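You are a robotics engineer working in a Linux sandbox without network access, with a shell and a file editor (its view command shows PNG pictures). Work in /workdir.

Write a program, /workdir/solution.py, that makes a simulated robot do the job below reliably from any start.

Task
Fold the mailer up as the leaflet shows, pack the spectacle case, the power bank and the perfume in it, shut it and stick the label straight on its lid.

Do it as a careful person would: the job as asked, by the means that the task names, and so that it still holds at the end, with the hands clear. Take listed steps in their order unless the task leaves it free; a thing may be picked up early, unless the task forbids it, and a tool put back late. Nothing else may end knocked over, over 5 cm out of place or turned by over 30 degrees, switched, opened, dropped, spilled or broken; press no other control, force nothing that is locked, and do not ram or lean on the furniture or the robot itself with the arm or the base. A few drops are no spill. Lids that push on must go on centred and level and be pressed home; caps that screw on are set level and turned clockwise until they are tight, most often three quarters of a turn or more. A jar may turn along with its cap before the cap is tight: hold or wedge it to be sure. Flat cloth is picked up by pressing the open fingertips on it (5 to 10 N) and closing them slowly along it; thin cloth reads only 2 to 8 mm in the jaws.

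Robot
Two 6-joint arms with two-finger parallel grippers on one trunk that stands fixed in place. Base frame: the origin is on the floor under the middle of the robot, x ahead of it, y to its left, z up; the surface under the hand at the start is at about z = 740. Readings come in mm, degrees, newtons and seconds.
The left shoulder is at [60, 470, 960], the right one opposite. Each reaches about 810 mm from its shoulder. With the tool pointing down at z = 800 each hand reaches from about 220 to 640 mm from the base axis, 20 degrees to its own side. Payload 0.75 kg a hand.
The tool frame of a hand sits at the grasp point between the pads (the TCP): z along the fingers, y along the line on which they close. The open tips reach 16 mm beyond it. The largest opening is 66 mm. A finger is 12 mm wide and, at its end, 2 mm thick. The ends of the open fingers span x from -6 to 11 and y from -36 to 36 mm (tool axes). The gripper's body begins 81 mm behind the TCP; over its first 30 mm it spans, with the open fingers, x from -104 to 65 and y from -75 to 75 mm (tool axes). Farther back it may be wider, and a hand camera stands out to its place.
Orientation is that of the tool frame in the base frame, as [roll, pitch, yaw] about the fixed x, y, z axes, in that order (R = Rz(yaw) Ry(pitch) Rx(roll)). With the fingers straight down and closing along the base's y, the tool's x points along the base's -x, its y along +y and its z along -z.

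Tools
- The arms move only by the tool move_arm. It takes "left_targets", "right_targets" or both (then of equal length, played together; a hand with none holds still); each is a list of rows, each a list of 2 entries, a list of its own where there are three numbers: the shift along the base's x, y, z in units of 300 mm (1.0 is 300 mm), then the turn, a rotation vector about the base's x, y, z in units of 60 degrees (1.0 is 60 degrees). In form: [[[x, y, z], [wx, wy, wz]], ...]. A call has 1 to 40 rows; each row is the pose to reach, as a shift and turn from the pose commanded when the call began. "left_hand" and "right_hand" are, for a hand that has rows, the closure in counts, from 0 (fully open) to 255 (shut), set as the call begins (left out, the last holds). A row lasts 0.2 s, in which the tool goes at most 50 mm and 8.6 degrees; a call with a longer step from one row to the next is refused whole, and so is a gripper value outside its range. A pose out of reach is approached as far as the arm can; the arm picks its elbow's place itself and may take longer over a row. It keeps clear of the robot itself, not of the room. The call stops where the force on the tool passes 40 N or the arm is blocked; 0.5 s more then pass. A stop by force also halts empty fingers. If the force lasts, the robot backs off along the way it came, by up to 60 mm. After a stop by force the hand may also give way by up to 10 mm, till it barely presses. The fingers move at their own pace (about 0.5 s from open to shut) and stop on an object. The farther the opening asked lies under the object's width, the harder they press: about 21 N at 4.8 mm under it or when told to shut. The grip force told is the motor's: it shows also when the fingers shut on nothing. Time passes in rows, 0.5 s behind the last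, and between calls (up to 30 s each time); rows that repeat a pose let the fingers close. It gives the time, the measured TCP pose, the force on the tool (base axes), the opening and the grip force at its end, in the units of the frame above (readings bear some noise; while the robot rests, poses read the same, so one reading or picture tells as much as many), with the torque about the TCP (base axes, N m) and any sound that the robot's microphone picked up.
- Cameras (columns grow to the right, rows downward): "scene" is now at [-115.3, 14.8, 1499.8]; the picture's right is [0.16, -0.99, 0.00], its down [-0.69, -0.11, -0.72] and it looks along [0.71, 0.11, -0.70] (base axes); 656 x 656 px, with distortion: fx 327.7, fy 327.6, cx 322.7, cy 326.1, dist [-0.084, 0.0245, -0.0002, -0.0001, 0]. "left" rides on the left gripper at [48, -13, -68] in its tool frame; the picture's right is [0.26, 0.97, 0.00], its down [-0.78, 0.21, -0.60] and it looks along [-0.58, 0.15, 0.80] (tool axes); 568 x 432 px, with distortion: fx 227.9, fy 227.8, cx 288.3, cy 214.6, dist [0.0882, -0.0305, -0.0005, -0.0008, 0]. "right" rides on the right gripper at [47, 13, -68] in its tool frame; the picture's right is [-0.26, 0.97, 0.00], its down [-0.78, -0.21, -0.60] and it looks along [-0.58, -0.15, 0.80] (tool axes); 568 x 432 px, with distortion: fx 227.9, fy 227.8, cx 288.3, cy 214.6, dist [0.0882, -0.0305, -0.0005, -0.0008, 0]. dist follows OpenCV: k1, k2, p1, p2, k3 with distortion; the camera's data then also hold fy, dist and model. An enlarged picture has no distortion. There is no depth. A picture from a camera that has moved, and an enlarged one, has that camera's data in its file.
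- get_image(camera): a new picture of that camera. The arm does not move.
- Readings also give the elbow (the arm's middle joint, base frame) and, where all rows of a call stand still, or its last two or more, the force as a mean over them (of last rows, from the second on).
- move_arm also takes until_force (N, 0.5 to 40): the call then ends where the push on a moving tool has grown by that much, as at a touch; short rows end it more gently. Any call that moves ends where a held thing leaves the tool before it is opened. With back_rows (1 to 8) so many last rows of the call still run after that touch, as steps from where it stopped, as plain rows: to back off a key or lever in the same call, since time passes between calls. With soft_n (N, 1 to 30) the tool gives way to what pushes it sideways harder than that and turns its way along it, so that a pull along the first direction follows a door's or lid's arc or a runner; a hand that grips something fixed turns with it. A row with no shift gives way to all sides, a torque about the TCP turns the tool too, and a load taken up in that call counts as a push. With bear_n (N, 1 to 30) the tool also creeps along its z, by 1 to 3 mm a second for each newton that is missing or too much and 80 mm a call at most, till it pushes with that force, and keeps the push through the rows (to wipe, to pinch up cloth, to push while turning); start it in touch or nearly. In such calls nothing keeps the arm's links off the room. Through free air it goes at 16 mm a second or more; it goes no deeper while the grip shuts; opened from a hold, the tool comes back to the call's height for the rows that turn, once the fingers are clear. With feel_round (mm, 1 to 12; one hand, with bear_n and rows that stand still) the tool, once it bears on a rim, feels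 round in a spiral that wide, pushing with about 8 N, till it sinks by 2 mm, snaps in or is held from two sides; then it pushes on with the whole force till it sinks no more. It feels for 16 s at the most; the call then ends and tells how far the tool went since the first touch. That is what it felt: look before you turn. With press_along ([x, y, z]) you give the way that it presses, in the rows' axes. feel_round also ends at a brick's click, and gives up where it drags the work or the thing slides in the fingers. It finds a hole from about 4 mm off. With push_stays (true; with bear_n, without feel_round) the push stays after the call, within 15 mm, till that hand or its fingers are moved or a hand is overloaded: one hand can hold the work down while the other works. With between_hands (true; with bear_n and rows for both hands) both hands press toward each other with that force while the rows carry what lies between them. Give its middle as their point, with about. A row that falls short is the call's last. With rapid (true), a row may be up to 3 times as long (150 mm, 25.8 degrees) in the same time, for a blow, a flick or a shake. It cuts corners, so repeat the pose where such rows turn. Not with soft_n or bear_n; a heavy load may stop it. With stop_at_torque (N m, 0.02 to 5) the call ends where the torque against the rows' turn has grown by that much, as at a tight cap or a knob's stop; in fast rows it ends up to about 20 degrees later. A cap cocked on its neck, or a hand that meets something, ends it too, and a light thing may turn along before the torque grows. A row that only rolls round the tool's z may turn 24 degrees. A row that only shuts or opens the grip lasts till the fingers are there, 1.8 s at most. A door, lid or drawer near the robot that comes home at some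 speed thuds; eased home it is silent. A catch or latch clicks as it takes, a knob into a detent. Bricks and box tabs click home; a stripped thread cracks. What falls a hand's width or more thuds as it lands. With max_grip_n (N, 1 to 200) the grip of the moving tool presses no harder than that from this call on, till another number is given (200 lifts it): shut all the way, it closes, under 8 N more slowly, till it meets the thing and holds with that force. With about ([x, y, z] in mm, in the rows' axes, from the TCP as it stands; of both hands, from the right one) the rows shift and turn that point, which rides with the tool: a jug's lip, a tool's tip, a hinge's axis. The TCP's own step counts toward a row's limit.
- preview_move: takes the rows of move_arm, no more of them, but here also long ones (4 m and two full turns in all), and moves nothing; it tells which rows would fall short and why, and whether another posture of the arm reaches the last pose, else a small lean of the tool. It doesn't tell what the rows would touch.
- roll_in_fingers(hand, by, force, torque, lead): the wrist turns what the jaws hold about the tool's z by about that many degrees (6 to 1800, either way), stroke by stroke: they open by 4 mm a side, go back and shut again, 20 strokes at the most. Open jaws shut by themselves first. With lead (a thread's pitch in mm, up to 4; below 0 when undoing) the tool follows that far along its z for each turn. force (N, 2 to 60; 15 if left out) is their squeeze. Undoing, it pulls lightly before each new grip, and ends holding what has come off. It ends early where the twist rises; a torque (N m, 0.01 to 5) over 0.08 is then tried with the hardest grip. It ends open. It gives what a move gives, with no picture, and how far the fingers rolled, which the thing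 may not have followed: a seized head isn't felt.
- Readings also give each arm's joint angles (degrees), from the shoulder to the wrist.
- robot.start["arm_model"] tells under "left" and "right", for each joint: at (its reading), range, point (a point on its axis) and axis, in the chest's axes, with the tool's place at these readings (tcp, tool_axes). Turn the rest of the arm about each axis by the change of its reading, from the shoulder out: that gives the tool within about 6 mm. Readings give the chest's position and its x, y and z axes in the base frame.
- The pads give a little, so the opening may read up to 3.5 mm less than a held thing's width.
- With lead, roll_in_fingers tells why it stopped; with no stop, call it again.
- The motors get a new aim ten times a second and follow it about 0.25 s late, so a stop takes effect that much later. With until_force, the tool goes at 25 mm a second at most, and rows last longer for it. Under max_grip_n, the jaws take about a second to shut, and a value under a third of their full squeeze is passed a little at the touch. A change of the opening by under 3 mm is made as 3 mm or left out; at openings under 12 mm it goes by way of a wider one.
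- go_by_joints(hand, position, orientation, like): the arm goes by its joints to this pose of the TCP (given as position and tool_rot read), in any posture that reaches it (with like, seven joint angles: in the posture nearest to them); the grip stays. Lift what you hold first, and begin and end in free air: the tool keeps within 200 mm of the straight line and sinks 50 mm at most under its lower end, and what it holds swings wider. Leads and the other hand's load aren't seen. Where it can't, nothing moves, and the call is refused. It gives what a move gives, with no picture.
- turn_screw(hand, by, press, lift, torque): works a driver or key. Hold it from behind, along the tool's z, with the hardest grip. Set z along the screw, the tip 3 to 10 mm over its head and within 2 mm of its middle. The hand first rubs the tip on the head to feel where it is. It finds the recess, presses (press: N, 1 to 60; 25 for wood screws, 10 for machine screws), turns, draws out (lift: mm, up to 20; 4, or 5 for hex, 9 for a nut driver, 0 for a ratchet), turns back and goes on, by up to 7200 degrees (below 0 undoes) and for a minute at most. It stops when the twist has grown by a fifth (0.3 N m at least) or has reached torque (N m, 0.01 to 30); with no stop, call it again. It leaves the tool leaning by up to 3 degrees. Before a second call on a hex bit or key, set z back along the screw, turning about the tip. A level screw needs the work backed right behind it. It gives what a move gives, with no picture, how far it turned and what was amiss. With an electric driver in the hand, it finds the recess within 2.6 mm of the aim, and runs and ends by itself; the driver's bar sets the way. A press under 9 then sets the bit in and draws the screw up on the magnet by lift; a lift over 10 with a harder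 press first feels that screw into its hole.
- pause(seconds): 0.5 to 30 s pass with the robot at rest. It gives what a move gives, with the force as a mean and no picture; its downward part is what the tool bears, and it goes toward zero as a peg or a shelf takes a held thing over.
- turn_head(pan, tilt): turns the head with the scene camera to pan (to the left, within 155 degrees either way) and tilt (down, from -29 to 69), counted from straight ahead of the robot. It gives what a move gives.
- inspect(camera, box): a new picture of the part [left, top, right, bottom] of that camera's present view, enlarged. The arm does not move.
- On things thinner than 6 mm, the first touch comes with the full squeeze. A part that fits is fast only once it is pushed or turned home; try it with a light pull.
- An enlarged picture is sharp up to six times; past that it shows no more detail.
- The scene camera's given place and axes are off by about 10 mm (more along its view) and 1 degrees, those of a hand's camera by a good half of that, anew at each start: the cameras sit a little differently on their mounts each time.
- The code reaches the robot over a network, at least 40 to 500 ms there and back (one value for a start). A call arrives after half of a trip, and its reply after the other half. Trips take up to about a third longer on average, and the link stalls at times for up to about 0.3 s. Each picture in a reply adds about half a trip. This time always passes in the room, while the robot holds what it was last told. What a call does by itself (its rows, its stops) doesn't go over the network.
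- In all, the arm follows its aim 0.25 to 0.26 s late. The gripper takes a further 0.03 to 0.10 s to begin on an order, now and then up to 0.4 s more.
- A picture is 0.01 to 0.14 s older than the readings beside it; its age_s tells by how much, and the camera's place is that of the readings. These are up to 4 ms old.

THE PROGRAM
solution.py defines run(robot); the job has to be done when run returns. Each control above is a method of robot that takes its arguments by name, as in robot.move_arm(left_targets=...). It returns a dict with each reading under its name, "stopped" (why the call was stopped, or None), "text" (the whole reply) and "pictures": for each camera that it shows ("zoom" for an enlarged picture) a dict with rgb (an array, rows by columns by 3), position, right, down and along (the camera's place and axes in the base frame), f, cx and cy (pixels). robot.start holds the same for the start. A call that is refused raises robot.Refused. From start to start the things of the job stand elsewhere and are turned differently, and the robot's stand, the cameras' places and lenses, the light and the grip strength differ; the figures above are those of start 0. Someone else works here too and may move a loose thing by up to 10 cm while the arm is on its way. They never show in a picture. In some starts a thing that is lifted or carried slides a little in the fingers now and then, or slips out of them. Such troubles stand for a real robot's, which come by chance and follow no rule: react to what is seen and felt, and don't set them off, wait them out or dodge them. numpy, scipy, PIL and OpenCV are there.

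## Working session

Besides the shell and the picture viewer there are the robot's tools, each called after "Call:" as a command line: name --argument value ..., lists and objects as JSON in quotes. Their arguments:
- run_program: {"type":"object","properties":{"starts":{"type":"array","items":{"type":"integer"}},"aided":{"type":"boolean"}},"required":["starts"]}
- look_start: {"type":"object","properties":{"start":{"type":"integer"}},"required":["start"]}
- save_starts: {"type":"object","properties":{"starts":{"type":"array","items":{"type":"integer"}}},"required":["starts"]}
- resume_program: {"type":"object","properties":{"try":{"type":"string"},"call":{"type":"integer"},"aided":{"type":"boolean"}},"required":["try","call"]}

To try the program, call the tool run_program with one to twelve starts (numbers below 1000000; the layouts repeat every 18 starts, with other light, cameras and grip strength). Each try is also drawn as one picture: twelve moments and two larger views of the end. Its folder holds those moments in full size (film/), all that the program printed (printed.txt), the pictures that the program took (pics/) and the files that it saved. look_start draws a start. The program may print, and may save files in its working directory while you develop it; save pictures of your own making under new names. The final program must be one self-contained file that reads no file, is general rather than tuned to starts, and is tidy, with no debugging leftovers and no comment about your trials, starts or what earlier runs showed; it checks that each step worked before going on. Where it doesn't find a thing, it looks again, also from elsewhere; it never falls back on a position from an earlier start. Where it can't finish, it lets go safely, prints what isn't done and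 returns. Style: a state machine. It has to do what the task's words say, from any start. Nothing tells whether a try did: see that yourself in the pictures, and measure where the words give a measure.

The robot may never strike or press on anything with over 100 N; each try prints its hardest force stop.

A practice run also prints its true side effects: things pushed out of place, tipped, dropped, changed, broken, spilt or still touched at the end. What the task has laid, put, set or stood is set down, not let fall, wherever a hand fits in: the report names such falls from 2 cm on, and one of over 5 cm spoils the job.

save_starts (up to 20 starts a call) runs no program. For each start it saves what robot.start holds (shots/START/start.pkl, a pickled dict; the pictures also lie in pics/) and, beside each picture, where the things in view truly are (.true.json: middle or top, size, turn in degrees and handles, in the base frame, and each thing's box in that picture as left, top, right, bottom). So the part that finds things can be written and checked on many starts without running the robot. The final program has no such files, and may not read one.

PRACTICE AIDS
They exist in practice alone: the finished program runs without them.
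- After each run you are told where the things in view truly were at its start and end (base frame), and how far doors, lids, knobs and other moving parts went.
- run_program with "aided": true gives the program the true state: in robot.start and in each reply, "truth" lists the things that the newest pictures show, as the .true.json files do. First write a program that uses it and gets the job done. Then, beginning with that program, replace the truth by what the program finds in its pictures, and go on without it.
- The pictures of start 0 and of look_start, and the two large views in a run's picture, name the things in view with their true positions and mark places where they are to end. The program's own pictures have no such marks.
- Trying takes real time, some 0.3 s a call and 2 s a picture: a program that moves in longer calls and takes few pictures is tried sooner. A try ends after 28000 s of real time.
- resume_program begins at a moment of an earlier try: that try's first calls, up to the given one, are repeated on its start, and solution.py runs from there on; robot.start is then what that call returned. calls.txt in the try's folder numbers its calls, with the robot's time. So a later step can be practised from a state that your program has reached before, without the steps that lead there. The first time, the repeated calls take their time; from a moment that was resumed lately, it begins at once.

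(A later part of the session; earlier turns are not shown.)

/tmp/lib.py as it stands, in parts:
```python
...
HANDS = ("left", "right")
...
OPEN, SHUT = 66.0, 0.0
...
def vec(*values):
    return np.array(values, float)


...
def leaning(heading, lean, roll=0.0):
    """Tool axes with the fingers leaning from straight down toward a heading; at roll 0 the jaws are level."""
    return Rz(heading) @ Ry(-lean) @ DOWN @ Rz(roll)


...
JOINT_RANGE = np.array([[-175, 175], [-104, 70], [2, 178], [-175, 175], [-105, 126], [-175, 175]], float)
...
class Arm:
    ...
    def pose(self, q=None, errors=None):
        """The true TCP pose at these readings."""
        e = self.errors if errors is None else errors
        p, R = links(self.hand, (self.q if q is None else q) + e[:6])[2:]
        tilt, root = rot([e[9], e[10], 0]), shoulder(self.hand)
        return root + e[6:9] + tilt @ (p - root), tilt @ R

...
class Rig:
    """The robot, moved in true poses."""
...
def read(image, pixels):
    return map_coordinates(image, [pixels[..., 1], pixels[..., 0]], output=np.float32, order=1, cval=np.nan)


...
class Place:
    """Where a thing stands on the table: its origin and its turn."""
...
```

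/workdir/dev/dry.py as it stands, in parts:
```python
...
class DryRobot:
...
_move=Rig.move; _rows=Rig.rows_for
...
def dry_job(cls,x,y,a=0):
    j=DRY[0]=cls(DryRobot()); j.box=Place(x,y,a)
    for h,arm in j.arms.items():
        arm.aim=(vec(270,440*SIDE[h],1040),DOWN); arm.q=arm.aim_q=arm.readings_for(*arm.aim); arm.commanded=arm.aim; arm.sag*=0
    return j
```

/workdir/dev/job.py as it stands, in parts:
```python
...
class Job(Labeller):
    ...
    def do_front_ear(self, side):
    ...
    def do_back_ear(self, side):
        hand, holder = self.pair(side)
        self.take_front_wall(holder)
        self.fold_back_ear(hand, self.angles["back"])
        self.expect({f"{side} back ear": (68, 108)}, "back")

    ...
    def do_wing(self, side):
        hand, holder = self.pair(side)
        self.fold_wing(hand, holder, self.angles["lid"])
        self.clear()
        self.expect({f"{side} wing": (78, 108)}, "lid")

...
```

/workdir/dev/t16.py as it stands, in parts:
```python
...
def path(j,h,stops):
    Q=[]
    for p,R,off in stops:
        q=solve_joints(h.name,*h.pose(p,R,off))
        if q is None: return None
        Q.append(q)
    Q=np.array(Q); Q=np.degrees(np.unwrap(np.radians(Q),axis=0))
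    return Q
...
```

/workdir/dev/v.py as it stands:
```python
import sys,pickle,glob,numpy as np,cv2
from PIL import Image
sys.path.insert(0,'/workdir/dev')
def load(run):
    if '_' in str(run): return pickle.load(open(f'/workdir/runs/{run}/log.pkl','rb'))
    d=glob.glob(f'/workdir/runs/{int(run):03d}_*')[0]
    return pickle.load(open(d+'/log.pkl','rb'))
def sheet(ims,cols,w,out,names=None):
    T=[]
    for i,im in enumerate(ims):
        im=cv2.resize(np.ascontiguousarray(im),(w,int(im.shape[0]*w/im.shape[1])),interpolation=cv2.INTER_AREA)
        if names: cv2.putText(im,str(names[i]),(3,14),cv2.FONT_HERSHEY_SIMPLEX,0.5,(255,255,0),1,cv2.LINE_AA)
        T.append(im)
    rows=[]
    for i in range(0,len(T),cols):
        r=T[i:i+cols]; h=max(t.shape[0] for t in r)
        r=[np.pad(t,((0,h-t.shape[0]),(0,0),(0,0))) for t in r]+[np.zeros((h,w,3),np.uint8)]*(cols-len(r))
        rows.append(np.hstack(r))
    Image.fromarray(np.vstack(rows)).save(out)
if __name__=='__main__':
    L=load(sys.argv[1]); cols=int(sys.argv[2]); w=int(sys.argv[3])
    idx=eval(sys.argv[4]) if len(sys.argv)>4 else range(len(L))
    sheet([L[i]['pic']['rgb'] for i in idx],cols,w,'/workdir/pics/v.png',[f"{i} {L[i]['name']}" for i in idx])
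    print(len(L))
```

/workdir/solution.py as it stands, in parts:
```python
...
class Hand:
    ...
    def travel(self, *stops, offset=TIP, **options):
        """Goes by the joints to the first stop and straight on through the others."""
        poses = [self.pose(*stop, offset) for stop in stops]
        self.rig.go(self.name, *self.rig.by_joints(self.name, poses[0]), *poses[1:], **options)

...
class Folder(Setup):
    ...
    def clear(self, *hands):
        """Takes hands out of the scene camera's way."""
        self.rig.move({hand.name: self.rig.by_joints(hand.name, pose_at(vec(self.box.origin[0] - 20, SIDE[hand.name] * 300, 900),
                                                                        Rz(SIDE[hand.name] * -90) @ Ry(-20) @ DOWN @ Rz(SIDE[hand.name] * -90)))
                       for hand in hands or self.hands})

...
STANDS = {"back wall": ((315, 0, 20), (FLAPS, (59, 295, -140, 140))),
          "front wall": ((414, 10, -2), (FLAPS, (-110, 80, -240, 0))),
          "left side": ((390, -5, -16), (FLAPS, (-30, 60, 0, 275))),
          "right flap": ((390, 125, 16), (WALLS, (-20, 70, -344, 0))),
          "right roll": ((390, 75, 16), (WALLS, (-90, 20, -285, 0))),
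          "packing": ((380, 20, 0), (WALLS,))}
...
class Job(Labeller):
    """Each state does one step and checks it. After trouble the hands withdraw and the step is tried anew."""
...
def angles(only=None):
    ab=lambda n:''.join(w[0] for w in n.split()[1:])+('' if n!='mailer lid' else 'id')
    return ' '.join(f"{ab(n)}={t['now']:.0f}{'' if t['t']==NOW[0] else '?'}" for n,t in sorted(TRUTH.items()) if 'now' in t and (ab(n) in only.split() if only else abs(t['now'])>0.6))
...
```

```bash
cd /workdir/dev && sed -n 95,392p core.py
```

```text
Row = namedtuple("Row", "aim q way push command")


def shoulder(hand):
    return vec(60, 470 * SIDE[hand], 960)


def links(hand, q):
    """Elbow, wrist, TCP and tool axes of the ideal arm."""
    s = -SIDE[hand]
    upper = Rz(s * q[0]) @ Ry(q[1])
    fore = upper @ Ry(q[2])
    tool = fore @ Rz(s * q[3]) @ Ry(q[4]) @ Rz(s * q[5])
    elbow = shoulder(hand) + upper @ UPPER_ARM
    wrist = elbow + fore[:, 2] * FOREARM
    return elbow, wrist, wrist + tool[:, 2] * HAND_LENGTH, tool


def solve_joints(hand, p, R, like=None):
    """Joint angles of the ideal arm for a TCP pose, or None where it is too far."""
    s = -SIDE[hand]
    w = p - R[:, 2] * HAND_LENGTH - shoulder(hand)
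    out, far, upper = np.hypot(w[0], w[1]), np.linalg.norm(w), np.linalg.norm(UPPER_ARM)
    if not 60 < far < upper + FOREARM:
        return None
    lift = np.arctan2(out, w[2]) - np.arccos((upper ** 2 + far ** 2 - FOREARM ** 2) / (2 * upper * far))
    fore = np.degrees(np.arctan2(out - upper * np.sin(lift), w[2] - upper * np.cos(lift)))
    turn = np.degrees(np.arctan2(w[1], w[0]))
    pitch = np.degrees(lift - np.arctan2(UPPER_ARM[0], UPPER_ARM[2]))
    M = (Rz(turn) @ Ry(fore)).T @ R
    a, b, c = np.degrees([np.arctan2(M[1, 2], M[0, 2]), np.arccos(np.clip(M[2, 2], -1, 1)),
                          np.arctan2(M[2, 1], -M[2, 0])])
    both = [wrap(vec(s * turn, pitch, fore - pitch, s * (a + flip), b * (1 - flip / 90), s * (c + flip)))
            for flip in (0, 180)]
    return both[0] if like is None else min(both, key=lambda q: np.abs(q - like).sum())


def joint_loads(hand, q, push):
    """Torques (N m) about the joints from the arm's weight, and those that make the fingertips exert a force."""
    elbow, wrist, p, R = links(hand, q)
    s, root = -SIDE[hand], shoulder(hand)
    base = Rz(s * q[0])
    axis = np.array([s * UP, base[:, 1], base[:, 1], s * unit(wrist - elbow),
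                     (base @ Ry(q[1] + q[2]) @ Rz(s * q[3]))[:, 1], s * R[:, 2]])
    origin = np.array([root, root, elbow, wrist, wrist, wrist])
    masses = ((0.8, root + 0.7 * (elbow - root), 2), (0.75, elbow + 0.55 * (wrist - elbow), 3),
              (0.75, wrist + R @ vec(-8, 0, 95), 6))
    weight = sum(-9.81e-3 * kg * np.cross(axis, at - origin)[:, 2] * (np.arange(6) < joints) for kg, at, joints in masses)
    return weight, np.cross(axis, p + R @ TIP - origin) @ push / 1000


class Arm:
    """One arm's readings, its commanded pose and the errors that lie between its readings and the truth."""

    def __init__(self, hand):
        self.hand = hand
        self.errors = np.zeros(17)      # joint zeros (6), shoulder shift (3) and tilt (2), camera shift (3) and turn (3)
        self.way = np.zeros(6)          # the way that each joint went last, -1 to 1
        self.sag = vec(0, 0.17, 0.17, 0.7, 0.6, 0)      # degrees by which a joint sinks for each N m of weight
        self.trim = np.zeros(3)
        self.push = np.zeros(3)         # the force that the fingertips are told to exert
        self.opening = OPEN
        self.read = self.q = self.force = self.gap = self.commanded = self.aim = self.aim_q = None

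    def take(self, reply):
        R = Rotation.from_euler("xyz", reply[self.hand + "_tool_rot"], degrees=True).as_matrix()
        self.read = np.array(reply[self.hand + "_position"], float), R
        told = np.delete(np.array(reply[self.hand + "_joint angles"], float), 2)
        exact = solve_joints(self.hand, *self.read, like=told)
        self.q = exact if exact is not None and np.abs(exact - told).max() < 0.4 else told
        self.force = np.array(reply[self.hand + "_force"], float)
        self.gap = reply[self.hand + "_finger_gap"]

    def pose(self, q=None, errors=None):
        """The true TCP pose at these readings."""
        e = self.errors if errors is None else errors
        p, R = links(self.hand, (self.q if q is None else q) + e[:6])[2:]
        tilt, root = rot([e[9], e[10], 0]), shoulder(self.hand)
        return root + e[6:9] + tilt @ (p - root), tilt @ R

    def point(self, offset=TIP):
        p, R = self.pose()
        return p + R @ offset

    def readings_for(self, p, R, like=None):
        """The joint readings at which the TCP truly has this pose, or None."""
        e, root = self.errors, shoulder(self.hand)
        tilt = rot([e[9], e[10], 0])
        q = solve_joints(self.hand, root + tilt.T @ (p - e[6:9] - root), tilt.T @ R, like)
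        return None if q is None else q - e[:6]

    def command_for(self, q, way, push):
        """The pose to command so that the joints come to these readings."""
        weight, load = joint_loads(self.hand, q, push)
        return links(self.hand, q + way * JOINT_LAG - weight * self.sag + load * JOINT_GIVE)[2:]

    def row(self):
        return Row(self.aim, self.aim_q, self.way, self.push, self.commanded)

    def row_after(self, last, aim, push):
        q = self.readings_for(aim[0] + self.trim, aim[1], last.q)
        if q is None or np.abs(q - last.q).max() > 60 or (np.abs(q - JOINT_RANGE.mean(1)) > np.ptp(JOINT_RANGE, axis=1) / 2 - 2).any():
            raise Trouble(f"the {self.hand} hand does not reach")
        strain = joint_loads(self.hand, q, push - last.push)[1] * JOINT_GIVE
        way = np.clip(last.way + (q - last.q + strain) / 0.25, -1, 1)
        return Row(aim, q, way, push, self.command_for(q, way, push))

    def start_over(self):
        """Aims at where the tool is, as the robot does after a stop."""
        self.commanded, self.aim, self.aim_q = self.read, self.pose(), self.q
        self.way, self.trim, self.push = np.zeros(6), np.zeros(3), np.zeros(3)

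    def learn_sag(self):
        """After a move through free air, learns from where the shoulder and the elbow came to rest."""
        weight = joint_loads(self.hand, self.q, np.zeros(3))[0]
        for joint in (1, 2):
            if abs(self.way[joint]) == 1 and weight[joint] > 2:
                self.sag[joint] += 0.3 * np.clip((self.q - self.aim_q)[joint] / weight[joint], -0.2, 0.2)

    def room(self, p, R):
        """How many degrees the joints keep from their ends and from a straight wrist or elbow."""
        q = self.readings_for(p, R)
        if q is None:
            return -99.0
        return min((q - JOINT_RANGE[:, 0]).min(), (JOINT_RANGE[:, 1] - q).min(), q[4] - 8, q[2] - 18, 168 - q[2])


def span(a, b, step, turn):
    """How many steps of these sizes lie between two poses."""
    return max(np.linalg.norm(b[0] - a[0]) / step, np.linalg.norm(rotvec(b[1] @ a[1].T)) / turn)


def between(a, b, t, pivot=np.zeros(3)):
    """A pose between two, with a point of the tool on a straight line."""
    return pose_at((a[0] + a[1] @ pivot) * (1 - t) + (b[0] + b[1] @ pivot) * t, rot(rotvec(b[1] @ a[1].T) * t) @ a[1], pivot)


def pose_at(point, R, offset=TIP):
    """The TCP pose that puts a point of the tool at a place."""
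    return np.asarray(point, float) - R @ offset, R


def raised(pose, height):
    return vec(*pose[0][:2], max(pose[0][2], height)), pose[1]


class Rig:
    """The robot, moved in true poses."""

    def __init__(self, robot):
        self.robot = robot
        self.arms = {hand: Arm(hand) for hand in HANDS}
        self.scene_error = np.zeros(6)
        self.scene = None
        self.clicks = 0
        self.reply = self.take(robot.start)

    def take(self, reply):
        for arm in self.arms.values():
            arm.take(reply)
        self.clicks += sum(line.count("click") for line in reply["text"].splitlines() if line.startswith("heard"))
        self.reply = reply
        return reply

    def jump(self, hand, pose):
        """Goes to a pose through free air by the joints, after which the commanded pose is known."""
        arm = self.arms[hand]
        q = arm.readings_for(*pose)
        p, R = arm.command_for(q, np.zeros(6), np.zeros(3))
        angles = Rotation.from_matrix(R).as_euler("xyz", degrees=True)
        self.take(self.robot.go_by_joints(hand=hand, position=p.tolist(), orientation=angles.tolist(),
                                          like=np.insert(q, 2, 0).tolist()))
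        arm.commanded, arm.aim, arm.aim_q = (p, R), pose, q
        arm.trim, arm.push, arm.way = np.zeros(3), np.zeros(3), np.zeros(6)

    @staticmethod
    def cut(last, row):
        """A row as so many that none is too long for the robot."""
        parts = int(max(span(last[hand].command, row[hand].command, 48, 8.3) for hand in row)) + 1
        return [{hand: row[hand]._replace(command=between(last[hand].command, row[hand].command, n / parts)) for hand in row}
                for n in range(1, parts + 1)]

    def rows_for(self, paths, pushes, step, turn, pivot):
        """Cuts the paths into rows; a row gives for each hand the aim, its readings, way and push, and the command."""
        rows = [{hand: self.arms[hand].row() for hand in paths}]
        for k in range(max(len(path) for path in paths.values())):
            start = rows[-1]
            goals = {hand: path[min(k, len(path) - 1)] for hand, path in paths.items()}
            push = {hand: pushes[hand][min(k, len(pushes[hand]) - 1)] for hand in paths}
            count = int(np.ceil(max(max(span(start[hand].aim, goal, step, turn), 1,
                                        np.linalg.norm(push[hand] - start[hand].push) / 3)
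                                    for hand, goal in goals.items())))
            for t in np.arange(1, count + 1) / count:
                last = rows[-1]
                rows += self.cut(last, {hand: self.arms[hand].row_after(last[hand], between(start[hand].aim, goal, t, pivot),
                                                                        start[hand].push * (1 - t) + push[hand] * t)
                                        for hand, goal in goals.items()})
        return rows[1:]

    def move(self, paths, step=40.0, turn=7.0, rest=0, grip=None, push=None, pivot=TIP, **options):
        """Moves hands along lists of true poses; push gives the force that a hand is to exert, or one for each pose."""
        pushes = {hand: np.atleast_2d((push or {}).get(hand, np.zeros(3))) for hand in paths}
        rows = self.rows_for(paths, pushes, step, turn, pivot)
        for hand, gap in (grip or {}).items():
            self.arms[hand].opening = gap
        self.play(rows + rows[-1:] * rest, **options)

    def play(self, rows, carrying=False, **options):
        """Sends rows to the robot. Card that springs out of the fingers ends a call; unless a thing is being carried,
        the rows then go on."""
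        while rows:
            count = sum(1 for _ in takewhile(lambda row: all(span(self.arms[hand].commanded, row[hand].command, 1e4, 160) < 1
                                                             for hand in row), rows[:40]))
            call, done, rows = dict(options), rows[:count], rows[count:]
            for hand in done[0]:
                p0, R0 = self.arms[hand].commanded
                call[hand + "_targets"] = [[((p - p0) / 300).tolist(), (rotvec(R @ R0.T) / 60).tolist()]
                                           for p, R in (row[hand].command for row in done)]
                call[hand + "_hand"] = round(255 * (1 - self.arms[hand].opening / OPEN))
            reply = self.take(self.robot.move_arm(**call))
            for hand, row in done[-1].items():
                arm = self.arms[hand]
                arm.aim, arm.aim_q, arm.way, arm.push, arm.commanded = row
            stop = reply["stopped"] or ("a hand fell short of its way" if "out of reach" in reply["text"] else None)
            if stop and "left the tool" in stop and not carrying:
                rows = self.resumed(done[min(count, int(re.search(r"\d+", stop)[0])) - 1:] + rows)
            elif stop:
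                for arm in self.arms.values():
                    arm.start_over()
                raise Halt(stop)

    def resumed(self, rows):
        """The rows that lead both hands from where a stop left them back to these rows."""
        rows = [{hand: row.get(hand, arm.row()) for hand, arm in self.arms.items()} for row in rows]
        for arm in self.arms.values():
            arm.commanded = arm.read
        return self.cut({hand: arm.row() for hand, arm in self.arms.items()}, rows[0]) + rows

    def by_joints(self, hand, pose, start=None):
        """Poses on the way to a pose on which all joints turn evenly."""
        arm = self.arms[hand]
        first, last = arm.aim_q if start is None else arm.readings_for(*start), arm.readings_for(*pose)
        require(first is not None and last is not None, f"the {hand} hand does not reach")
        count = int(np.abs(last - first).max() / 12) + 1
        return [arm.pose(first + (last - first) * t) for t in np.arange(1, count + 1) / count]

    def over(self, hand, pose, height):
        """Poses on the way by the joints to a pose or above it, all at this height or higher."""
        return [raised(stop, height) for stop in self.by_joints(hand, raised(pose, height))]

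    def go(self, hand, *poses, **options):
        for name in ("grip", "push"):
            if name in options:
                options[name] = {hand: options[name]}
        self.move({hand: list(poses)}, **options)

    def shift(self, hand, by, **options):
        p, R = self.arms[hand].aim
        self.go(hand, (p + by, R), **options)

    def grip(self, hand, opening, rest=2, **options):
        self.go(hand, self.arms[hand].aim, grip=opening, rest=rest, **options)

    def miss(self, hand, offset=TIP):
        """By how much a point of the tool falls short of its aim."""
        arm = self.arms[hand]
        return arm.aim[0] + arm.aim[1] @ offset - arm.point(offset)

    def settle(self, hand, offset=TIP, within=0.8, tries=3):
        """Trims the command in free air till the point is at its aim."""
        arm = self.arms[hand]
        for _ in range(tries):
            miss = self.miss(hand, offset)
            if np.linalg.norm(miss) < within:
                break
            arm.trim = np.clip(arm.trim + 0.6 * miss, -6, 6)
            self.go(hand, arm.aim, rest=1)

    def look(self, camera, at=None, half=None):
        """A picture of a camera; with a point and a half width, an enlarged one of what lies round that point."""
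        if at is None:
            view = View(self.robot.get_image(camera=camera)["pictures"][camera])
        else:
            middle = self.scene.project(at)
            size = half * self.scene.focal[0] / ((at - self.scene.pose[0]) @ self.scene.pose[1][:, 2])
            box = np.clip(np.r_[middle - size, middle + size], 0, self.scene.rgb.shape[0]).astype(int)
            view = View(self.robot.inspect(camera=camera, box=box.tolist())["pictures"]["zoom"])
        if camera == "scene":
            view.pose = moved(view.told, self.scene_error)
            if at is None:
                self.scene = view
        else:
            arm = self.arms[camera]
            p, R = arm.read
            view.hand, view.q, view.gap = camera, arm.q, arm.gap
            view.mount = R.T @ (view.told[0] - p), R.T @ view.told[1]
            view.pose = hand_camera(arm, view.q, view.mount)
        return view
```

```bash
cd /workdir/dev && cat shut.py
```

```text
# ---------------------------------------------------------------- shutting

def tuck(lid_angle, y=0.0):
    return Crease(lid(y).point(lid_angle, 116.5), lid().turn(lid_angle) @ UP, 164, up=lid().turn(lid_angle) @ lid().up)


def wing(lid_angle):
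    return Crease(lid(86.5).point(lid_angle, 56), (0, 1, 0), 105, up=lid().turn(lid_angle) @ lid().up)


class Shutter(Packer):
    """Folds the lid's flaps and shuts it."""

    def fold_wing(self, hand, holder, rest):
        """Leads a wing round with the front finger and squeezes it against the lid."""
        give, heading = curve({0: rest, 15: rest + 7, 60: rest + 7, 120: rest}), curve({20: 18, 110: 0})

        def stop(t):
            return wing(give(t)).point(t, 38, 2), Rz(heading(t)) @ axes(vec(0, -1, -0.42), vec(1, 0, 0))

        upright = Ry(-21) @ axes(-UP, vec(0, -1, 0))
        holder.travel(((-50, 190, 135), upright), ((-35, 60, 135), upright), grip=SHUT)
        holder.hold(-12, 20, upright, z=CARD + 52, force=8)
        self.mark('held', holder)
        start, R = wing(rest).point(-42, 50), stop(0)[1]
        hand.travel((start + vec(10, 70, 30), R), (start, R), offset=INNER, grip=OPEN)
        hand.settle(INNER)
        self.mark('behind', hand, INNER)
        for angles in (arc(-25, 20, 14), arc(30, 50, 14), arc(60, 90, 14), arc(100, 135, 14)):
            hand.go(*map(stop, angles), offset=INNER, step=12, push=[wing(rest).force(t, 36) * (t > -10) for t in angles])
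            self.mark('led', hand, INNER)
        pinch, R = wing(rest).point(180, 33, 1.4), stop(180)[1]
        hand.go((pinch, R), grip=SHUT, rest=3, step=8)
        self.mark('squeezed', hand)
        hand.go((pinch, R), grip=OPEN, rest=1)
        hand.go((pinch + vec(0, 110, 15), R), step=20)
        holder.let_go(130)
        holder.go(((-50, 190, 135), upright))

    def hold_rim(self, hand):
        if self.holding[hand.name] != "rim":
            hand.hold(-5, 95, leaning(-90, 35, 180), z=RIM + 2, force=9)
            self.holding[hand.name] = "rim"

    def crease_tuck(self, hand, rest):
        """Pinches the tuck from the side and turns it forward."""
        def pinch(t, out=0.0):
            crease = tuck(rest + t / 40, 66)
            R = crease.turn(1.05 * t) @ axes(vec(0, -1, 0), crease.up)
            return crease.point(t, 27) - R[:, 2] * out, R

        hand.travel(pinch(0, 90), pinch(0), grip=50)
        hand.settle()
        self.rig.grip(hand.name, SHUT)
        hand.go(*map(pinch, arc(0, 92)), step=14, rest=1)
        self.mark('rolled', hand)
        hand.go(*map(pinch, arc(92, 48, 15)), step=14)
        hand.go(pinch(48), grip=16, rest=1)
        hand.go(pinch(48, 70))

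    def steer_tuck(self, hand, rest, bent):
        """With one finger on the tuck and one on the lid, swings the lid down and leads the tuck in behind the front wall."""
        def astride(lid_angle, angle):
            on_tuck = tuck(lid_angle, -24).point(angle, 37, CARD / 2)
            across = on_tuck - lid(-24).point(lid_angle, 90, CARD / 2)
            pitch, gap = max(-10, np.degrees(np.arctan2(-across[2], -across[0]))), np.linalg.norm(across)
            R = Ry(-pitch) @ Rx(-np.interp(lid_angle + angle, (50, 135), (30, 8))) @ axes(-UP, vec(1, 0, 0))
            return (on_tuck + R[:, 1] * gap / 2, R), gap

        def force(lid_angle, angle):
            crease, on_tuck = tuck(lid_angle), min(3.3 * (angle - bent), 215) / 37
            left = min(20 + 3.5 * (lid_angle - rest), 165) - on_tuck * (37 + 116.5 * np.cos(np.radians(angle)))
            return crease.turn(angle) @ crease.up * on_tuck + crease.up * max(0.0, left) / 90

        (point, R), gap = astride(rest, bent)
        hand.travel((point + vec(0, 170, 50), R), (point + UP * 40, R), (point + UP * 10, R), grip=gap)
        hand.settle()
        self.mark('above', hand)
        more = np.zeros(3)
        for leg in ([(0, bent), (20, bent + 7)], [(32, bent + 11), (42, bent + 15)], [(46, 80)], [(46, 92)], [(46, 104)],
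                    [(47, 113)], [(53, 113)], [(59, 112)], [(64, 110)], [(68, 107)], [(71, 104)], [(73, 101)]):
            leg = [(max(rest, lid_angle), angle) for lid_angle, angle in leg]
            hand.go(*[astride(*at)[0] for at in leg], grip=astride(*leg[-1])[1], step=6, rest=1, braced=0.7,
                    push=[force(*at) + more for at in leg])
            more = np.clip(more + 0.3 * hand.miss(), -6, 6)
            say('   miss', hand.miss(), more)
            self.mark(f'steer{tuple(map(round, leg[-1]))}', hand)
        R, finger = Ry(-8) @ Rx(-12) @ axes(-UP, vec(1, 0, 0)), vec(0, hand.arm.opening / 2, 16)
        hand.go((lid(-24).point(75, 90, CARD / 2), R), offset=finger, push=-4 * UP, step=6, braced=0.7)
        self.mark('turned', hand)
        for angle, down in ((78, 3), (85, 4), (90, 6), (91, 12)):
            hand.go((lid(-24).point(angle, 96, CARD / 2), R), offset=FINGER, grip=OPEN, step=6, push=-down * UP, rest=1)
            self.mark('down', hand, FINGER)
        hand.let_go(130)

    def check_shut(self):
        """Looks along the lid from the side: from above, a lid that has sprung open has the outline of a shut one."""
        self.left.travel(((0, 240, 135), leaning(-90, 50)), grip=OPEN)
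        view, shut = self.rig.look("left"), {**self.angles, "lid": 90.0, "tuck": 90.0}
        card = Evidence(view).votes > 0
        above = cv2.dilate(Shape(self.box, shut).cover(view), np.ones((9, 9))) == 0
        shares = {angle: card[above & (Shape(self.box, {**shut, "lid": angle}).cover(view) > 0)].mean() for angle in (55, 65, 75)}
        say('   lid shares', shares)
        self.clear(self.left)
        self.angles = shut if max(shares.values()) < 0.6 else {**shut, "lid": 50.0, "tuck": 44.0}
        require(self.angles is shut, "the lid has sprung open")
        self.see()
```

```bash
cd /workdir/dev && for s in 40 43 48 46; do echo == $s; awk '/## [0-9]+ roll the right/{p=1} /peel the label/{p=0} p' ../runs/092_start$s/out.txt | grep "^## [0-9]\|   see" | sed 's/^## [0-9]* \([a-z ]*\).*/\1/; s/   see [0-9]* \(\[[^]]*\]\).*/\1/' | tr '\n' ' ' | tr -s ' '; echo; done; sed -n 1,94p core.py | grep -n "JOINT\|UPPER\|FOREARM\|HAND_L"; cat lib.py | cut -c1-200
```

```text
== 40
roll the right wall [401.6 82.6 16.6] place the mailer [395.5 22.4 -0.1] pack the power bank seek power bank None 0.9 [493.6 292.5 740. ] 156.2 [395.2 22.3 -0.1] pack the perfume seek perfume None 0.9 [411.9 384.5 740. ] 143.8 [395.3 22.1 -0.1] pack the spectacle case seek spectacle case None 0.9 [265.8 378.7 740. ] 139.2 [395.3 22. -0.1] fold the left wing [395.9 22. -0.2] fold the right wing [397.3 22.3 0.5] fold the tuck [396.8 22.7 -0.1] shut the lid [396.5 22.3 -0.5] 
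== 43
roll the right wall [402.1 79.9 16.8] place the mailer [397.1 17.3 -0.3] pack the power bank seek power bank None 1.0 [544.5 273.2 740. ] 3.0 [397.1 17.2 -0.3] pack the perfume seek perfume None 1.0 [550. 364. 740.] 71.5 [397.2 17.3 -0.3] pack the spectacle case seek spectacle case None 0.9 [412.9 366.9 740. ] 27.8 [397.2 17.3 -0.3] fold the left wing [399.7 16.6 -1.5] fold the right wing [400.4 16.9 -1.1] fold the tuck [401.5 16.6 -1.8] shut the lid [402.7 16.4 -1.7] shut the lid 
== 48
roll the right wall [399.1 79.3 16.4] place the mailer [386.7 19.5 -0. ] pack the power bank seek power bank None 1.0 [375.3 295.2 740. ] 113.0 [386.7 19.5 -0. ] pack the perfume seek perfume None 1.0 [476.8 318.6 740. ] 20.8 [386.8 19.5 -0. ] pack the spectacle case seek spectacle case None 0.9 [269.3 394.4 740. ] 70.0 [386.7 19.5 -0.1] fold the left wing [389.7 17.8 -1.7] fold the right wing [391.7 18.4 -0.9] fold the tuck [394.8 19.4 -1.3] shut the lid [395.8 19.7 -0.7] shut the lid 
== 46
roll the right wall [388.9 70.6 15.8] place the mailer [377.9 11.7 0.1] pack the power bank seek power bank None 0.9 [533.3 359.4 740. ] 53.8 [377.9 11.8 0.1] pack the perfume seek perfume None 0.9 [393.6 373.7 740. ] 108.5 [377.9 11.8 0.1] pack the spectacle case seek spectacle case None 0.8 [276.3 437.5 740. ] 128.5 [376.7 12.3 0.2] fold the left wing [377.3 12.1 0.1] fold the right wing [378.5 12.6 0.6] fold the tuck [380.2 13.3 -0. ] shut the lid [378.6 13.2 0.6] 
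90:UPPER_ARM, FOREARM, HAND_LENGTH = vec(59.55, 0, 300), 300.0, 199.75
91:JOINT_RANGE = np.array([[-175, 175], [-104, 70], [2, 178], [-175, 175], [-105, 126], [-175, 175]], float)
92:JOINT_LAG = vec(0.1, 0.7, 0.4, 0.2, 0.2, 0.22)       # degrees by which a moving joint trails its command
93:JOINT_GIVE = vec(0.8, 0.215, 0.27, 0.5, 0.27, 1.0)   # degrees by which it gives for each N m
exec(''.join(open('/workdir/dev/'+f).read() for f in 'core.py see.py model.py goods.py shape.py hand.py job0.py fold.py pack.py shut.py label.py job.py'.split()))
import pickle,glob,sys,time
from v import load,sheet
np.set_printoptions(precision=1,suppress=True,linewidth=200)
def say(*a): print(*a)
def view_of(l):
    v=View(l['pic'])
    if l.get('mount') is not None: v.hand,v.mount,v.gap=l['cam'],l['mount'],l['gap'][l['cam']]
    return v
def draw(v,*sets,im=None):
    im=v.rgb.copy() if im is None else im
    for P,c in zip(sets,((255,0,0),(0,255,0),(0,128,255),(255,255,0))):
        for u in np.asarray(P).reshape(-1,2):
            if np.isfinite(u).all() and np.abs(u).max()<5000: cv2.circle(im,(int(u[0]*16),int(u[1]*16)),12,c,-1,cv2.LINE_AA,4)
    return im
```

```bash
cd /workdir/dev && cat > d5.py <<'E'
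# reach sweep: each state with the box displaced from its stand and with real calibration errors
exec(open('lib.py').read()); exec(open('dry.py').read())
def say(*a): pass
WORST={}
def mv(rig,paths,**k):
    _move(rig,paths,**k); rows=rig.last_rows
    for h in HANDS: rig.arms[h].q=rig.arms[h].aim_q; rig.arms[h].gap=rig.arms[h].opening; rig.arms[h].force=np.zeros(3)
    for h in paths:
        Q=np.array([r[h].q for r in rows]); f=sys._getframe(1)
        while f.f_code.co_name in('go','shift','grip','both','travel','rise','settle'): f=f.f_back
        for n,v in (('range',min((Q-JOINT_RANGE[:,0]).min(),(JOINT_RANGE[:,1]-Q).min())),('q5',np.abs(Q[:,4]).min()),('elbow',Q[:,2].min()-11)):
            if v<WORST.get(n,(1e9,))[0]: WORST[n]=(round(v),h[0],f.f_code.co_name,f.f_lineno)
Rig.move=mv
ERR=[]
for d in sorted(glob.glob('../runs/092_start*')):
    import os
    if os.path.exists('errs.pkl'): ERR=pickle.load(open('errs.pkl','rb')); break
    ERR.append(pickle.load(open(d+'/log.pkl','rb'))[-1]['errors'])
pickle.dump(ERR,open('errs.pkl','wb'))
Job.see=lambda j,*n:None; Job.expect=lambda j,*a:None
def mark(j,tag,h,off=None,**k):
    if tag=='lean-9': j.rig.clicks+=2
Job.mark=mark; Job.check_shut=lambda j:(j.left.travel(((0, 240, 135), leaning(-90, 50)), grip=OPEN),j.clear(j.left)); DryRobot.Refused=KeyError
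def attempt(place,f,err,**angles):
    j=dry_job(Job,*place); WORST.clear()
    for h,a in j.arms.items(): a.errors=err[h].copy(); a.aim=a.pose(a.aim_q)
    j.stands={k:Place(*place) for k in STANDS}; j.angles.update(angles)
    try: j.clear(); f(j)
    except Trouble as e:
        import traceback
        fr=[x for x in traceback.extract_tb(e.__traceback__) if x.name not in('go','shift','grip','both','travel','rise','settle','move','mv','rows_for','dry_rows','row_after','by_joints','require','<dictcomp>')][-1]
        return f'{str(e)[4]}:{fr.name}:{fr.lineno}'
def sweep(name,base,f,xs=(-25,0,25),ys=(-25,0,25),ts=(-6,6),errs=(0,3,6),**angles):
    bad=Counter(); n=0; w={}
    for dx in xs:
        for dy in ys:
            for dt in ts:
                for e in errs:
                    r=attempt(vec(*base)+(dx,dy,dt),f,ERR[e],**angles); n+=1
                    if r: bad[(r,dx,dy)]+=1
                    elif dx==dy==0:
                        for k,v in WORST.items(): w[k]=min(w.get(k,v),v)
    print(name,base,n,'bad',sum(bad.values()),dict(bad),w,flush=True)
if len(sys.argv)>1: exec(sys.argv[1])
E
time python3 d5.py "
P=(380,20,0)
sweep('shut',P,Job.do_shut,lid=-5,tuck=56,errs=(3,6),ts=(0,))
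sweep('shut',P,Job.do_shut,lid=-3,tuck=44,errs=(3,6),ts=(0,))
sweep('tuck',P,Job.do_tuck,lid=-5,errs=(3,6),ts=(0,))
sweep('wingl',P,lambda j:j.do_wing('left'),lid=-5,errs=(3,6),ts=(0,))
sweep('wingr',P,lambda j:j.do_wing('right'),lid=-5,errs=(3,6),ts=(0,))
sweep('lroll',(390,-5,-16),Job.do_left_roll,back=34,errs=(3,9),ts=(-4,),ys=(-45,-25,0,40))
"; grep -n "" ../solution.py | sed -n '1466,1467p' | cut -c1-100
```

```text
shut (380, 20, 0) 18 bad 6 {('l:steer_tuck:1803', 0, -25): 2, ('l:steer_tuck:1803', 25, -25): 2, ('l:steer_tuck:1803', 25, 0): 2} {'range': (21, 'l', 'steer_tuck', 1803), 'q5': (33, 'r', 'steer_tuck', 1816), 'elbow': (21, 'l', 'steer_tuck', 1803)}
shut (380, 20, 0) 18 bad 6 {('l:steer_tuck:1803', 0, -25): 2, ('l:steer_tuck:1803', 25, -25): 2, ('l:steer_tuck:1803', 25, 0): 2} {'range': (21, 'l', 'steer_tuck', 1803), 'q5': (33, 'r', 'steer_tuck', 1816), 'elbow': (19, 'l', 'steer_tuck', 1803)}
tuck (380, 20, 0) 18 bad 0 {} {'range': (33, 'l', 'crease_tuck', 1779), 'q5': (33, 'r', 'hold', 984), 'elbow': (90, 'l', 'crease_tuck', 1779)}
wingl (380, 20, 0) 18 bad 0 {} {'range': (23, 'l', 'fold_wing', 1757), 'q5': (45, 'r', 'fold_wing', 1749), 'elbow': (56, 'r', 'hold', 982)}
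wingr (380, 20, 0) 18 bad 0 {} {'range': (30, 'r', 'fold_wing', 1757), 'q5': (42, 'l', 'fold_wing', 1749), 'elbow': (68, 'l', 'hold', 982)}
lroll (390, -5, -16) 24 bad 6 {('l:straighten_lid:1467', 0, -45): 2, ('l:straighten_lid:1467', 25, -45): 2, ('l:straighten_lid:1467', 25, -25): 2} {'range': (22, 'l', 'straighten_lid', 1467), 'q5': (19, 'l', 'roll_side', 1491), 'elbow': (29, 'l', 'straighten_lid', 1467)}
1466:        hand.travel(stop(28, 190), stop(24), grip=SHUT)
1467:        hand.go(*map(stop, arc(14, -19)), step=16, rest=1, push=(0.6, 0, 0), braced=0.7)
real	0m21.054s
user	0m18.243s
sys	0m1.637s
```

```bash
cd /workdir/dev && cat > e36.py <<'E'
K=dict(xs=(-20,20),ys=(-55,-25,0,40,75),ts=(-6,6),errs=(3,))
U={k:v[0] for k,v in STANDS.items()}
if PART==0:
    sweep('liftlid',U['back wall'],Job.lift_lid,**K)
    sweep('backwall',U['back wall'],Job.do_back_wall,**K)
    sweep('liftfront',U['front wall'],Job.lift_front_wall,back=44,**K)
    sweep('frontwall',U['front wall'],Job.do_front_wall,back=44,front=13,**K)
    for s in HANDS:
        sweep('fear'+s,U['front wall'],lambda j:j.do_front_ear(s),back=44,**{s+' front ear':88},**K)
        sweep('bear'+s,U['front wall'],lambda j:j.do_back_ear(s),back=40,**K)
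else:
    sweep('lflap',U['left side'],Job.do_left_flap,back=34,**K)
    sweep('lroll',U['left side'],Job.do_left_roll,back=34,**K)
    sweep('rflap',U['right flap'],Job.do_right_flap,**K)
    sweep('rroll',U['right roll'],Job.do_right_roll,**K)
    K['ys']=(-25,0,25,50)
    P=U['packing']
    sweep('shut',P,Job.do_shut,lid=-7,tuck=44,**K)
    sweep('tuck',P,Job.do_tuck,lid=-7,**K)
    for s in HANDS: sweep('wing'+s,P,lambda j:j.do_wing(s),lid=-7,**K)
E
(python3 d5.py "PART=0; exec(open('e36.py').read())" > /tmp/p0.txt &  python3 d5.py "PART=1; exec(open('e36.py').read())" > /tmp/p1.txt; wait); cat /tmp/p0.txt /tmp/p1.txt | sed "s/{'range.*//" | cut -c1-600; grep -h "stand" ../runs/092_start*/out.txt ../runs/08[12]_start*/out.txt | grep "^   stand" | awk '{print $2,$3,$(NF-2)}' | sort | uniq -c | awk '{printf "%s;", $0}' | tr -s ' '
```

```text
liftlid (315, 0, 20) 20 bad 1 {('l:pry:1226', 20, -55): 1} {}
backwall (315, 0, 20) 20 bad 3 {('l:sweep:1265', 20, -55): 1, ('l:sweep:1265', 20, -25): 1, ('l:sweep:1265', 20, 0): 1} {}
liftfront (414, 10, -2) 20 bad 2 {('l:pry:1232', 20, -55): 1, ('r:hold:982', 20, 75): 1} {}
frontwall (414, 10, -2) 20 bad 1 {('r:hold:982', 20, 75): 1} {}
fearleft (414, 10, -2) 20 bad 0 {} {}
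bearleft (414, 10, -2) 20 bad 0 {} {}
fearright (414, 10, -2) 20 bad 0 {} {}
bearright (414, 10, -2) 20 bad 2 {('r:fold_back_ear:1378', 20, 75): 2} {}
lflap (390, -5, -16) 20 bad 4 {('r:leave_front_wall:1345', -20, 40): 1, ('r:take_front_wall:1332', -20, 75): 1, ('r:take_back_ear:1421', 20, 40): 1, ('r:take_back_ear:1421', 20, 75): 1} {}
lroll (390, -5, -16) 20 bad 7 {('l:straighten_lid:1467', -20, -55): 1, ('l:straighten_lid:1467', 20, -55): 2, ('l:straighten_lid:1467', 20, -25): 2, ('r:take_back_ear:1421', 20, 40): 1, ('r:take_back_ear:1421', 20, 75): 1} {}
rflap (390, 125, 16) 20 bad 1 {('r:raise_side:1401', 20, 75): 1} {}
rroll (390, 75, 16) 20 bad 2 {('r:latch:1521', 20, 75): 2} {}
shut (380, 20, 0) 16 bad 5 {('l:steer_tuck:1803', -20, -25): 1, ('l:steer_tuck:1803', 20, -25): 2, ('l:steer_tuck:1803', 20, 0): 1, ('l:steer_tuck:1803', 20, 25): 1} {}
tuck (380, 20, 0) 16 bad 0 {} {}
wingleft (380, 20, 0) 16 bad 0 {} {}
wingright (380, 20, 0) 16 bad 0 {} {}
 2 back wall -5.; 21 back wall 0.; 1 back wall 25.; 2 back wall 5.; 1 front wall 0.; 17 front wall 10.; 1 front wall 15.; 1 front wall 20.; 2 front wall 25.; 2 front wall 30.; 1 front wall 5.; 1 front wall 50.; 1 left side -10.; 1 left side -15.; 4 left side -20.; 1 left side -25.; 4 left side -30.; 11 left side -5.; 1 left side 0.; 2 left side 10.; 1 left side 40.; 26 packing [380. 20.; 23 right flap 125.; 1 right flap 130.; 2 right flap 140.; 1 right roll 105.; 23 right roll 75.; 2 right roll 85.;
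```

```bash
cd /workdir/dev && sed 's/[a-z]*=[-0-9]*? //g' ../runs/092_start43/out.txt | awk '/## [0-9]+ roll the left/{p=1} /raise the right flap/{p=0} p' | grep -v "   r[0-9]* \|checkpoint\|STOP" | cut -c1-150; echo; awk '/## [0-9]+ peel/{p=1} p' ../runs/092_start49/out.txt | cut -c1-170
```

```text
## 12 roll the left wall 596.9 bw=34 liw=28 lwt=35 lid=7 rbe=88 rfe=88
   drawn r [23.8 99.4 17.5] F [ 1.5 -2.7 16.5] g 1.8
   lid back 51 l [108.6 -31.2 210.5] F [-8.5  5.  -1.4] g 0.0 bw=90 fw=90 llw=6 lid=-21 rbe=86 rfe=88 tf=-3 [389. -19. -18.] t 0
   lid free 52 l [  9.  -27.1 204.5] F [ 5.7 -4.1 -0.4] g 0.0 bw=92 fw=90 llw=6 lid=-6 rbe=85 tf=-2 [390. -19. -18.] t 0
   drawn r [ 26.8 101.3  27.5] F [-1.3  2.5  0.8] g 2.0
   drawn r [ 22.3 101.8  15.7] F [ 1.9 -1.1 16.5] g 1.8
   eased 53 r [ 23.5 102.2  19. ] F [-0.7  0.2  4. ] g 1.8 bw=88 lbe=91 lfe=88 liw=28 llw=7 low=61 lwt=36 rbe=86 [390. -21. -19.] t 0
   roll l [-9.5 76.1 50.1] F [-0.3 -0.5 -0.3] g 51.0
   roll l [-9.  77.2 36.7] F [-2.6  1.8  3. ] g 43.2
   roll l [-11.   82.   25.2] F [-3.3  1.   2.8] g 31.5
   roll l [-8.2 84.9 26.1] F [-5.  3. 13.] g 20.5
   squeezed 55 l [-6.3 90.4 25.9] F [ 3.1 -3.5  1.1] g 8.5 bw=87 fw=89 lbe=90 lfe=90 liw=109 low=90 lwt=71 rbe=87 [393. -25. -19.] t 0
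   lean9 l [-7.  91.7 23.7] F [ 4.2 -3.7 -0.2] g 10.4
   lean0 l [-6.9 91.4 24. ] F [-4.6  4.2  8.8] g 8.3
   lean-9 l [-10.7  84.8  24.5] F [-8.   6.3 17.7] g 10.1
   lean0 l [-11.8  86.4  24.1] F [ 1.7 -4.3  4.8] g 8.2
   lean12 l [-8.  92.3 22.6] F [ 5.7 -5.   1.1] g 13.0
   lean0 l [-10.   92.2  23.3] F [-6.3  6.4  9.8] g 8.3
   lean-9 l [-10.1  86.9  29.9] F [-10.4  11.9  25.3] g 9.4
   lean0 l [-11.1  87.3  24.3] F [ 2.7 -4.4  6.8] g 8.1
   lean12 l [-7.  94.5 22.5] F [ 5.  -3.3 -0.9] g 13.3
   lean0 l [-8.2 93.7 23.4] F [-7.3  6.8 12.2] g 8.5
   lean-9 l [-8.8 87.3 30.7] F [-13.5  13.8  26.3] g 9.5
   lean0 l [-10.3  87.8  24.4] F [ 2.2 -4.1  6.1] g 8.2
TROUBLE roll the left wall: the left wall's tabs do not click
   trouble 56 l [-10.3  87.8  24.4] F [ 2.2 -4.1  6.1] g 8.2 bw=87 fw=82 lbe=90 lfe=90 liw=118 low=90 lwt=62 rbe=88 row=1 [396. -29. -18.] t 1
   see 57 [390.1 -21.1 -19.8] [-0.9  0.9 -0. ] 0.000 back=87/87 left outer=52/82? left top=97/48? left inner=13/66? tilt 0
## 13 roll the left wall 697.5 bw=87 fw=82 lbe=90 lfe=86 lid=-6 rbe=85 row=1 tf=-2?
   drawn r [25.  99.9 15.5] F [ 3.7 -3.9 15.1] g 1.8
   lid back 58 l [107.9 -28.4 209.9] F [-9.4  3.9  0. ] g 0.0 bw=92 fw=82 llw=7 lid=-23 rbe=87 tf=-3 [392. -23. -21.] t 0
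   lid free 59 l [  7.6 -25.5 203.7] F [ 5.9 -3.7 -1. ] g 0.0 bw=92 fw=82 llw=7 lid=-8 rbe=87 tf=-2 [392. -23. -21.] t 0
   drawn r [ 30.  100.8  26.8] F [ 1.4 -1.1  1.1] g 2.0
   drawn r [ 20.9 101.8  15.1] F [ 0.  -0.2 17. ] g 1.8
   eased 60 r [ 21.8 102.2  18. ] F [-1.1  1.9  5. ] g 1.8 bw=88 lbe=90 lfe=86 liw=65 llw=7 low=51 lwt=48 rbe=87 [390. -24. -23.] t 0
   roll l [-8.  78.3 53.7] F [ 2.2 -1.1  1.4] g 49.1
   roll l [-4.  74.7 54.6] F [-10.9   6.3  20.1] g 41.9
   roll l [-0.7 74.  56.2] F [-13.9   7.   29.1] g 36.9
   TEXT 376 stopped in row 1 (left hand): the held thing left the tool; the commanded pose is now the measured one
   roll l [-10.4  89.8  19.2] F [ 0.2 -0.6 -0.1] g 17.9
   squeezed 62 l [-8.4 91.5 25.9] F [ 2.7 -4.  -5.2] g 8.3 bw=86 fw=83 lbe=90 lfe=90 liw=115 low=90 lwt=65 rbe=87 row=2 [394. -25. -23.] t 2
   lean9 l [-2.7 95.  31.4] F [ 5.8 -2.  -0.5] g 9.9
   lean0 l [-5.7 92.  30.2] F [-5.1  3.3  3. ] g 8.5
   lean-9 l [-7.9 85.4 29.4] F [-6.2  3.3 11.1] g 10.7
   lean0 l [-9.1 89.4 29.6] F [ 2.1 -2.9  2. ] g 8.5
   lean12 l [-3.5 94.5 31.6] F [ 2.4 -1.4 -0.1] g 11.7
   lean0 l [-5.6 92.1 30.2] F [-4.8  4.   2.4] g 8.5
   TEXT 390 heard: click, click
   lean-9 l [-9.6 84.7 29.1] F [-6.2  3.3 10.3] g 10.3

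## 23 peel the label 1193.4 bw=91? fw=89? lbe=90 lfe=90 liw=97 llw=94 low=90 lwt=82 lid=91? rbe=90? rfe=90 riw=98? rlw=93? row=90 rwt=81 tf=88?
   label None 0.8 [ 500.  -367.   815.3] 12
   plan -1 15 [0.3 0.9 0. ] [-0. -0. -1.] [-21.9  46.  101.7  76.6  83.7 116.1]
   fit 0.6 [-1.2 -3.6 -0. ] -0.6
   round tip [ 483.5 -410.8  816. ] F [-0.2  0.6 -0.5] g 23.2 lab [ 500. -374.  815.] -80.0 0
   bent tip [ 483.9 -409.5  830.4] F [ 2.8 -2.9 -3.7] g 23.2 lab [ 500. -372.  827.] -80.0 0
   pinched tip [ 485.3 -412.   819.8] F [-2.5  1.1  2.4] g 0.0 lab [ 500. -372.  826.] -80.0 0
   peel tip [ 484.2 -411.5  826.5] F [ 3.3 -2.  -3.2] g 0.0 lab [ 500. -372.  826.] -80.0 0
   peel tip [ 482.9 -408.1  834.8] F [ 3.3 -1.2 -2.4] g 0.0 lab [ 500. -372.  826.] -80.0 0
   peel tip [ 482.  -404.9  842.9] F [ 2.9 -1.7 -2.8] g 0.0 lab [ 500. -374.  815.] -80.0 0
   peel tip [ 481.6 -402.3  853.2] F [ 3.  -1.1 -2.8] g 0.0 lab [ 500. -374.  815.] -80.0 0
   peeled tip [ 481.3 -402.3  933.2] F [ 0.3 -0.4 -2. ] g 0.0 lab [ 500. -374.  815.] -80.0 0
## checkpoint 24 666 1232.3
## 24 lay the label 1232.3 bw=91? fw=89? lbe=90? lfe=90? liw=97? llw=94? low=90? lwt=82 lid=91? rbe=90 rfe=90 riw=98 rlw=93 row=90 rwt=81 tf=88?
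   hang [ 13.5  -8.3 -25.9  31.6  -9.7  -3.2] 0.5
   hang [ 0.1 15.9  0.  33.2  0.   0. ] 0.2
TROUBLE lay the label: the label is not in the hand
   trouble tip [ 268.8  440.4 1026.5] F [ 0.2 -0.1 -0.7] g 66.0 lab [ 500. -374.  815.] -80.0 0
## checkpoint 25 679 1254.6
## 25 lay the label 1254.6 bw=91 fw=89 lbe=90? lfe=90? liw=97? llw=94? low=90? lwt=82? lid=91 rbe=90 rfe=90 riw=98 rlw=93 row=90 rwt=81 tf=88
   hang [ 0.1 15.9  0.  33.1  0.   0. ] 0.2
TROUBLE lay the label: the label is not in the hand
   trouble tip [368.5 300.4 899.3] F [-3.   2.  -0.4] g 66.0 lab [ 500. -374.  815.] -80.0 0
   set tip [370.1 299.6 900.3] F [-0.3 -0.3 -0.7] g 66.0 lab [ 500. -374.  814.] -80.0 0
END lay the label bw=91? fw=89? lbe=90 lfe=90 liw=97 llw=94 low=90 lwt=82 lid=91? rbe=90? rfe=90 riw=98? rlw=93? row=90 rwt=81 tf=88?
real 1973 robot 1290.1 calls 699
```

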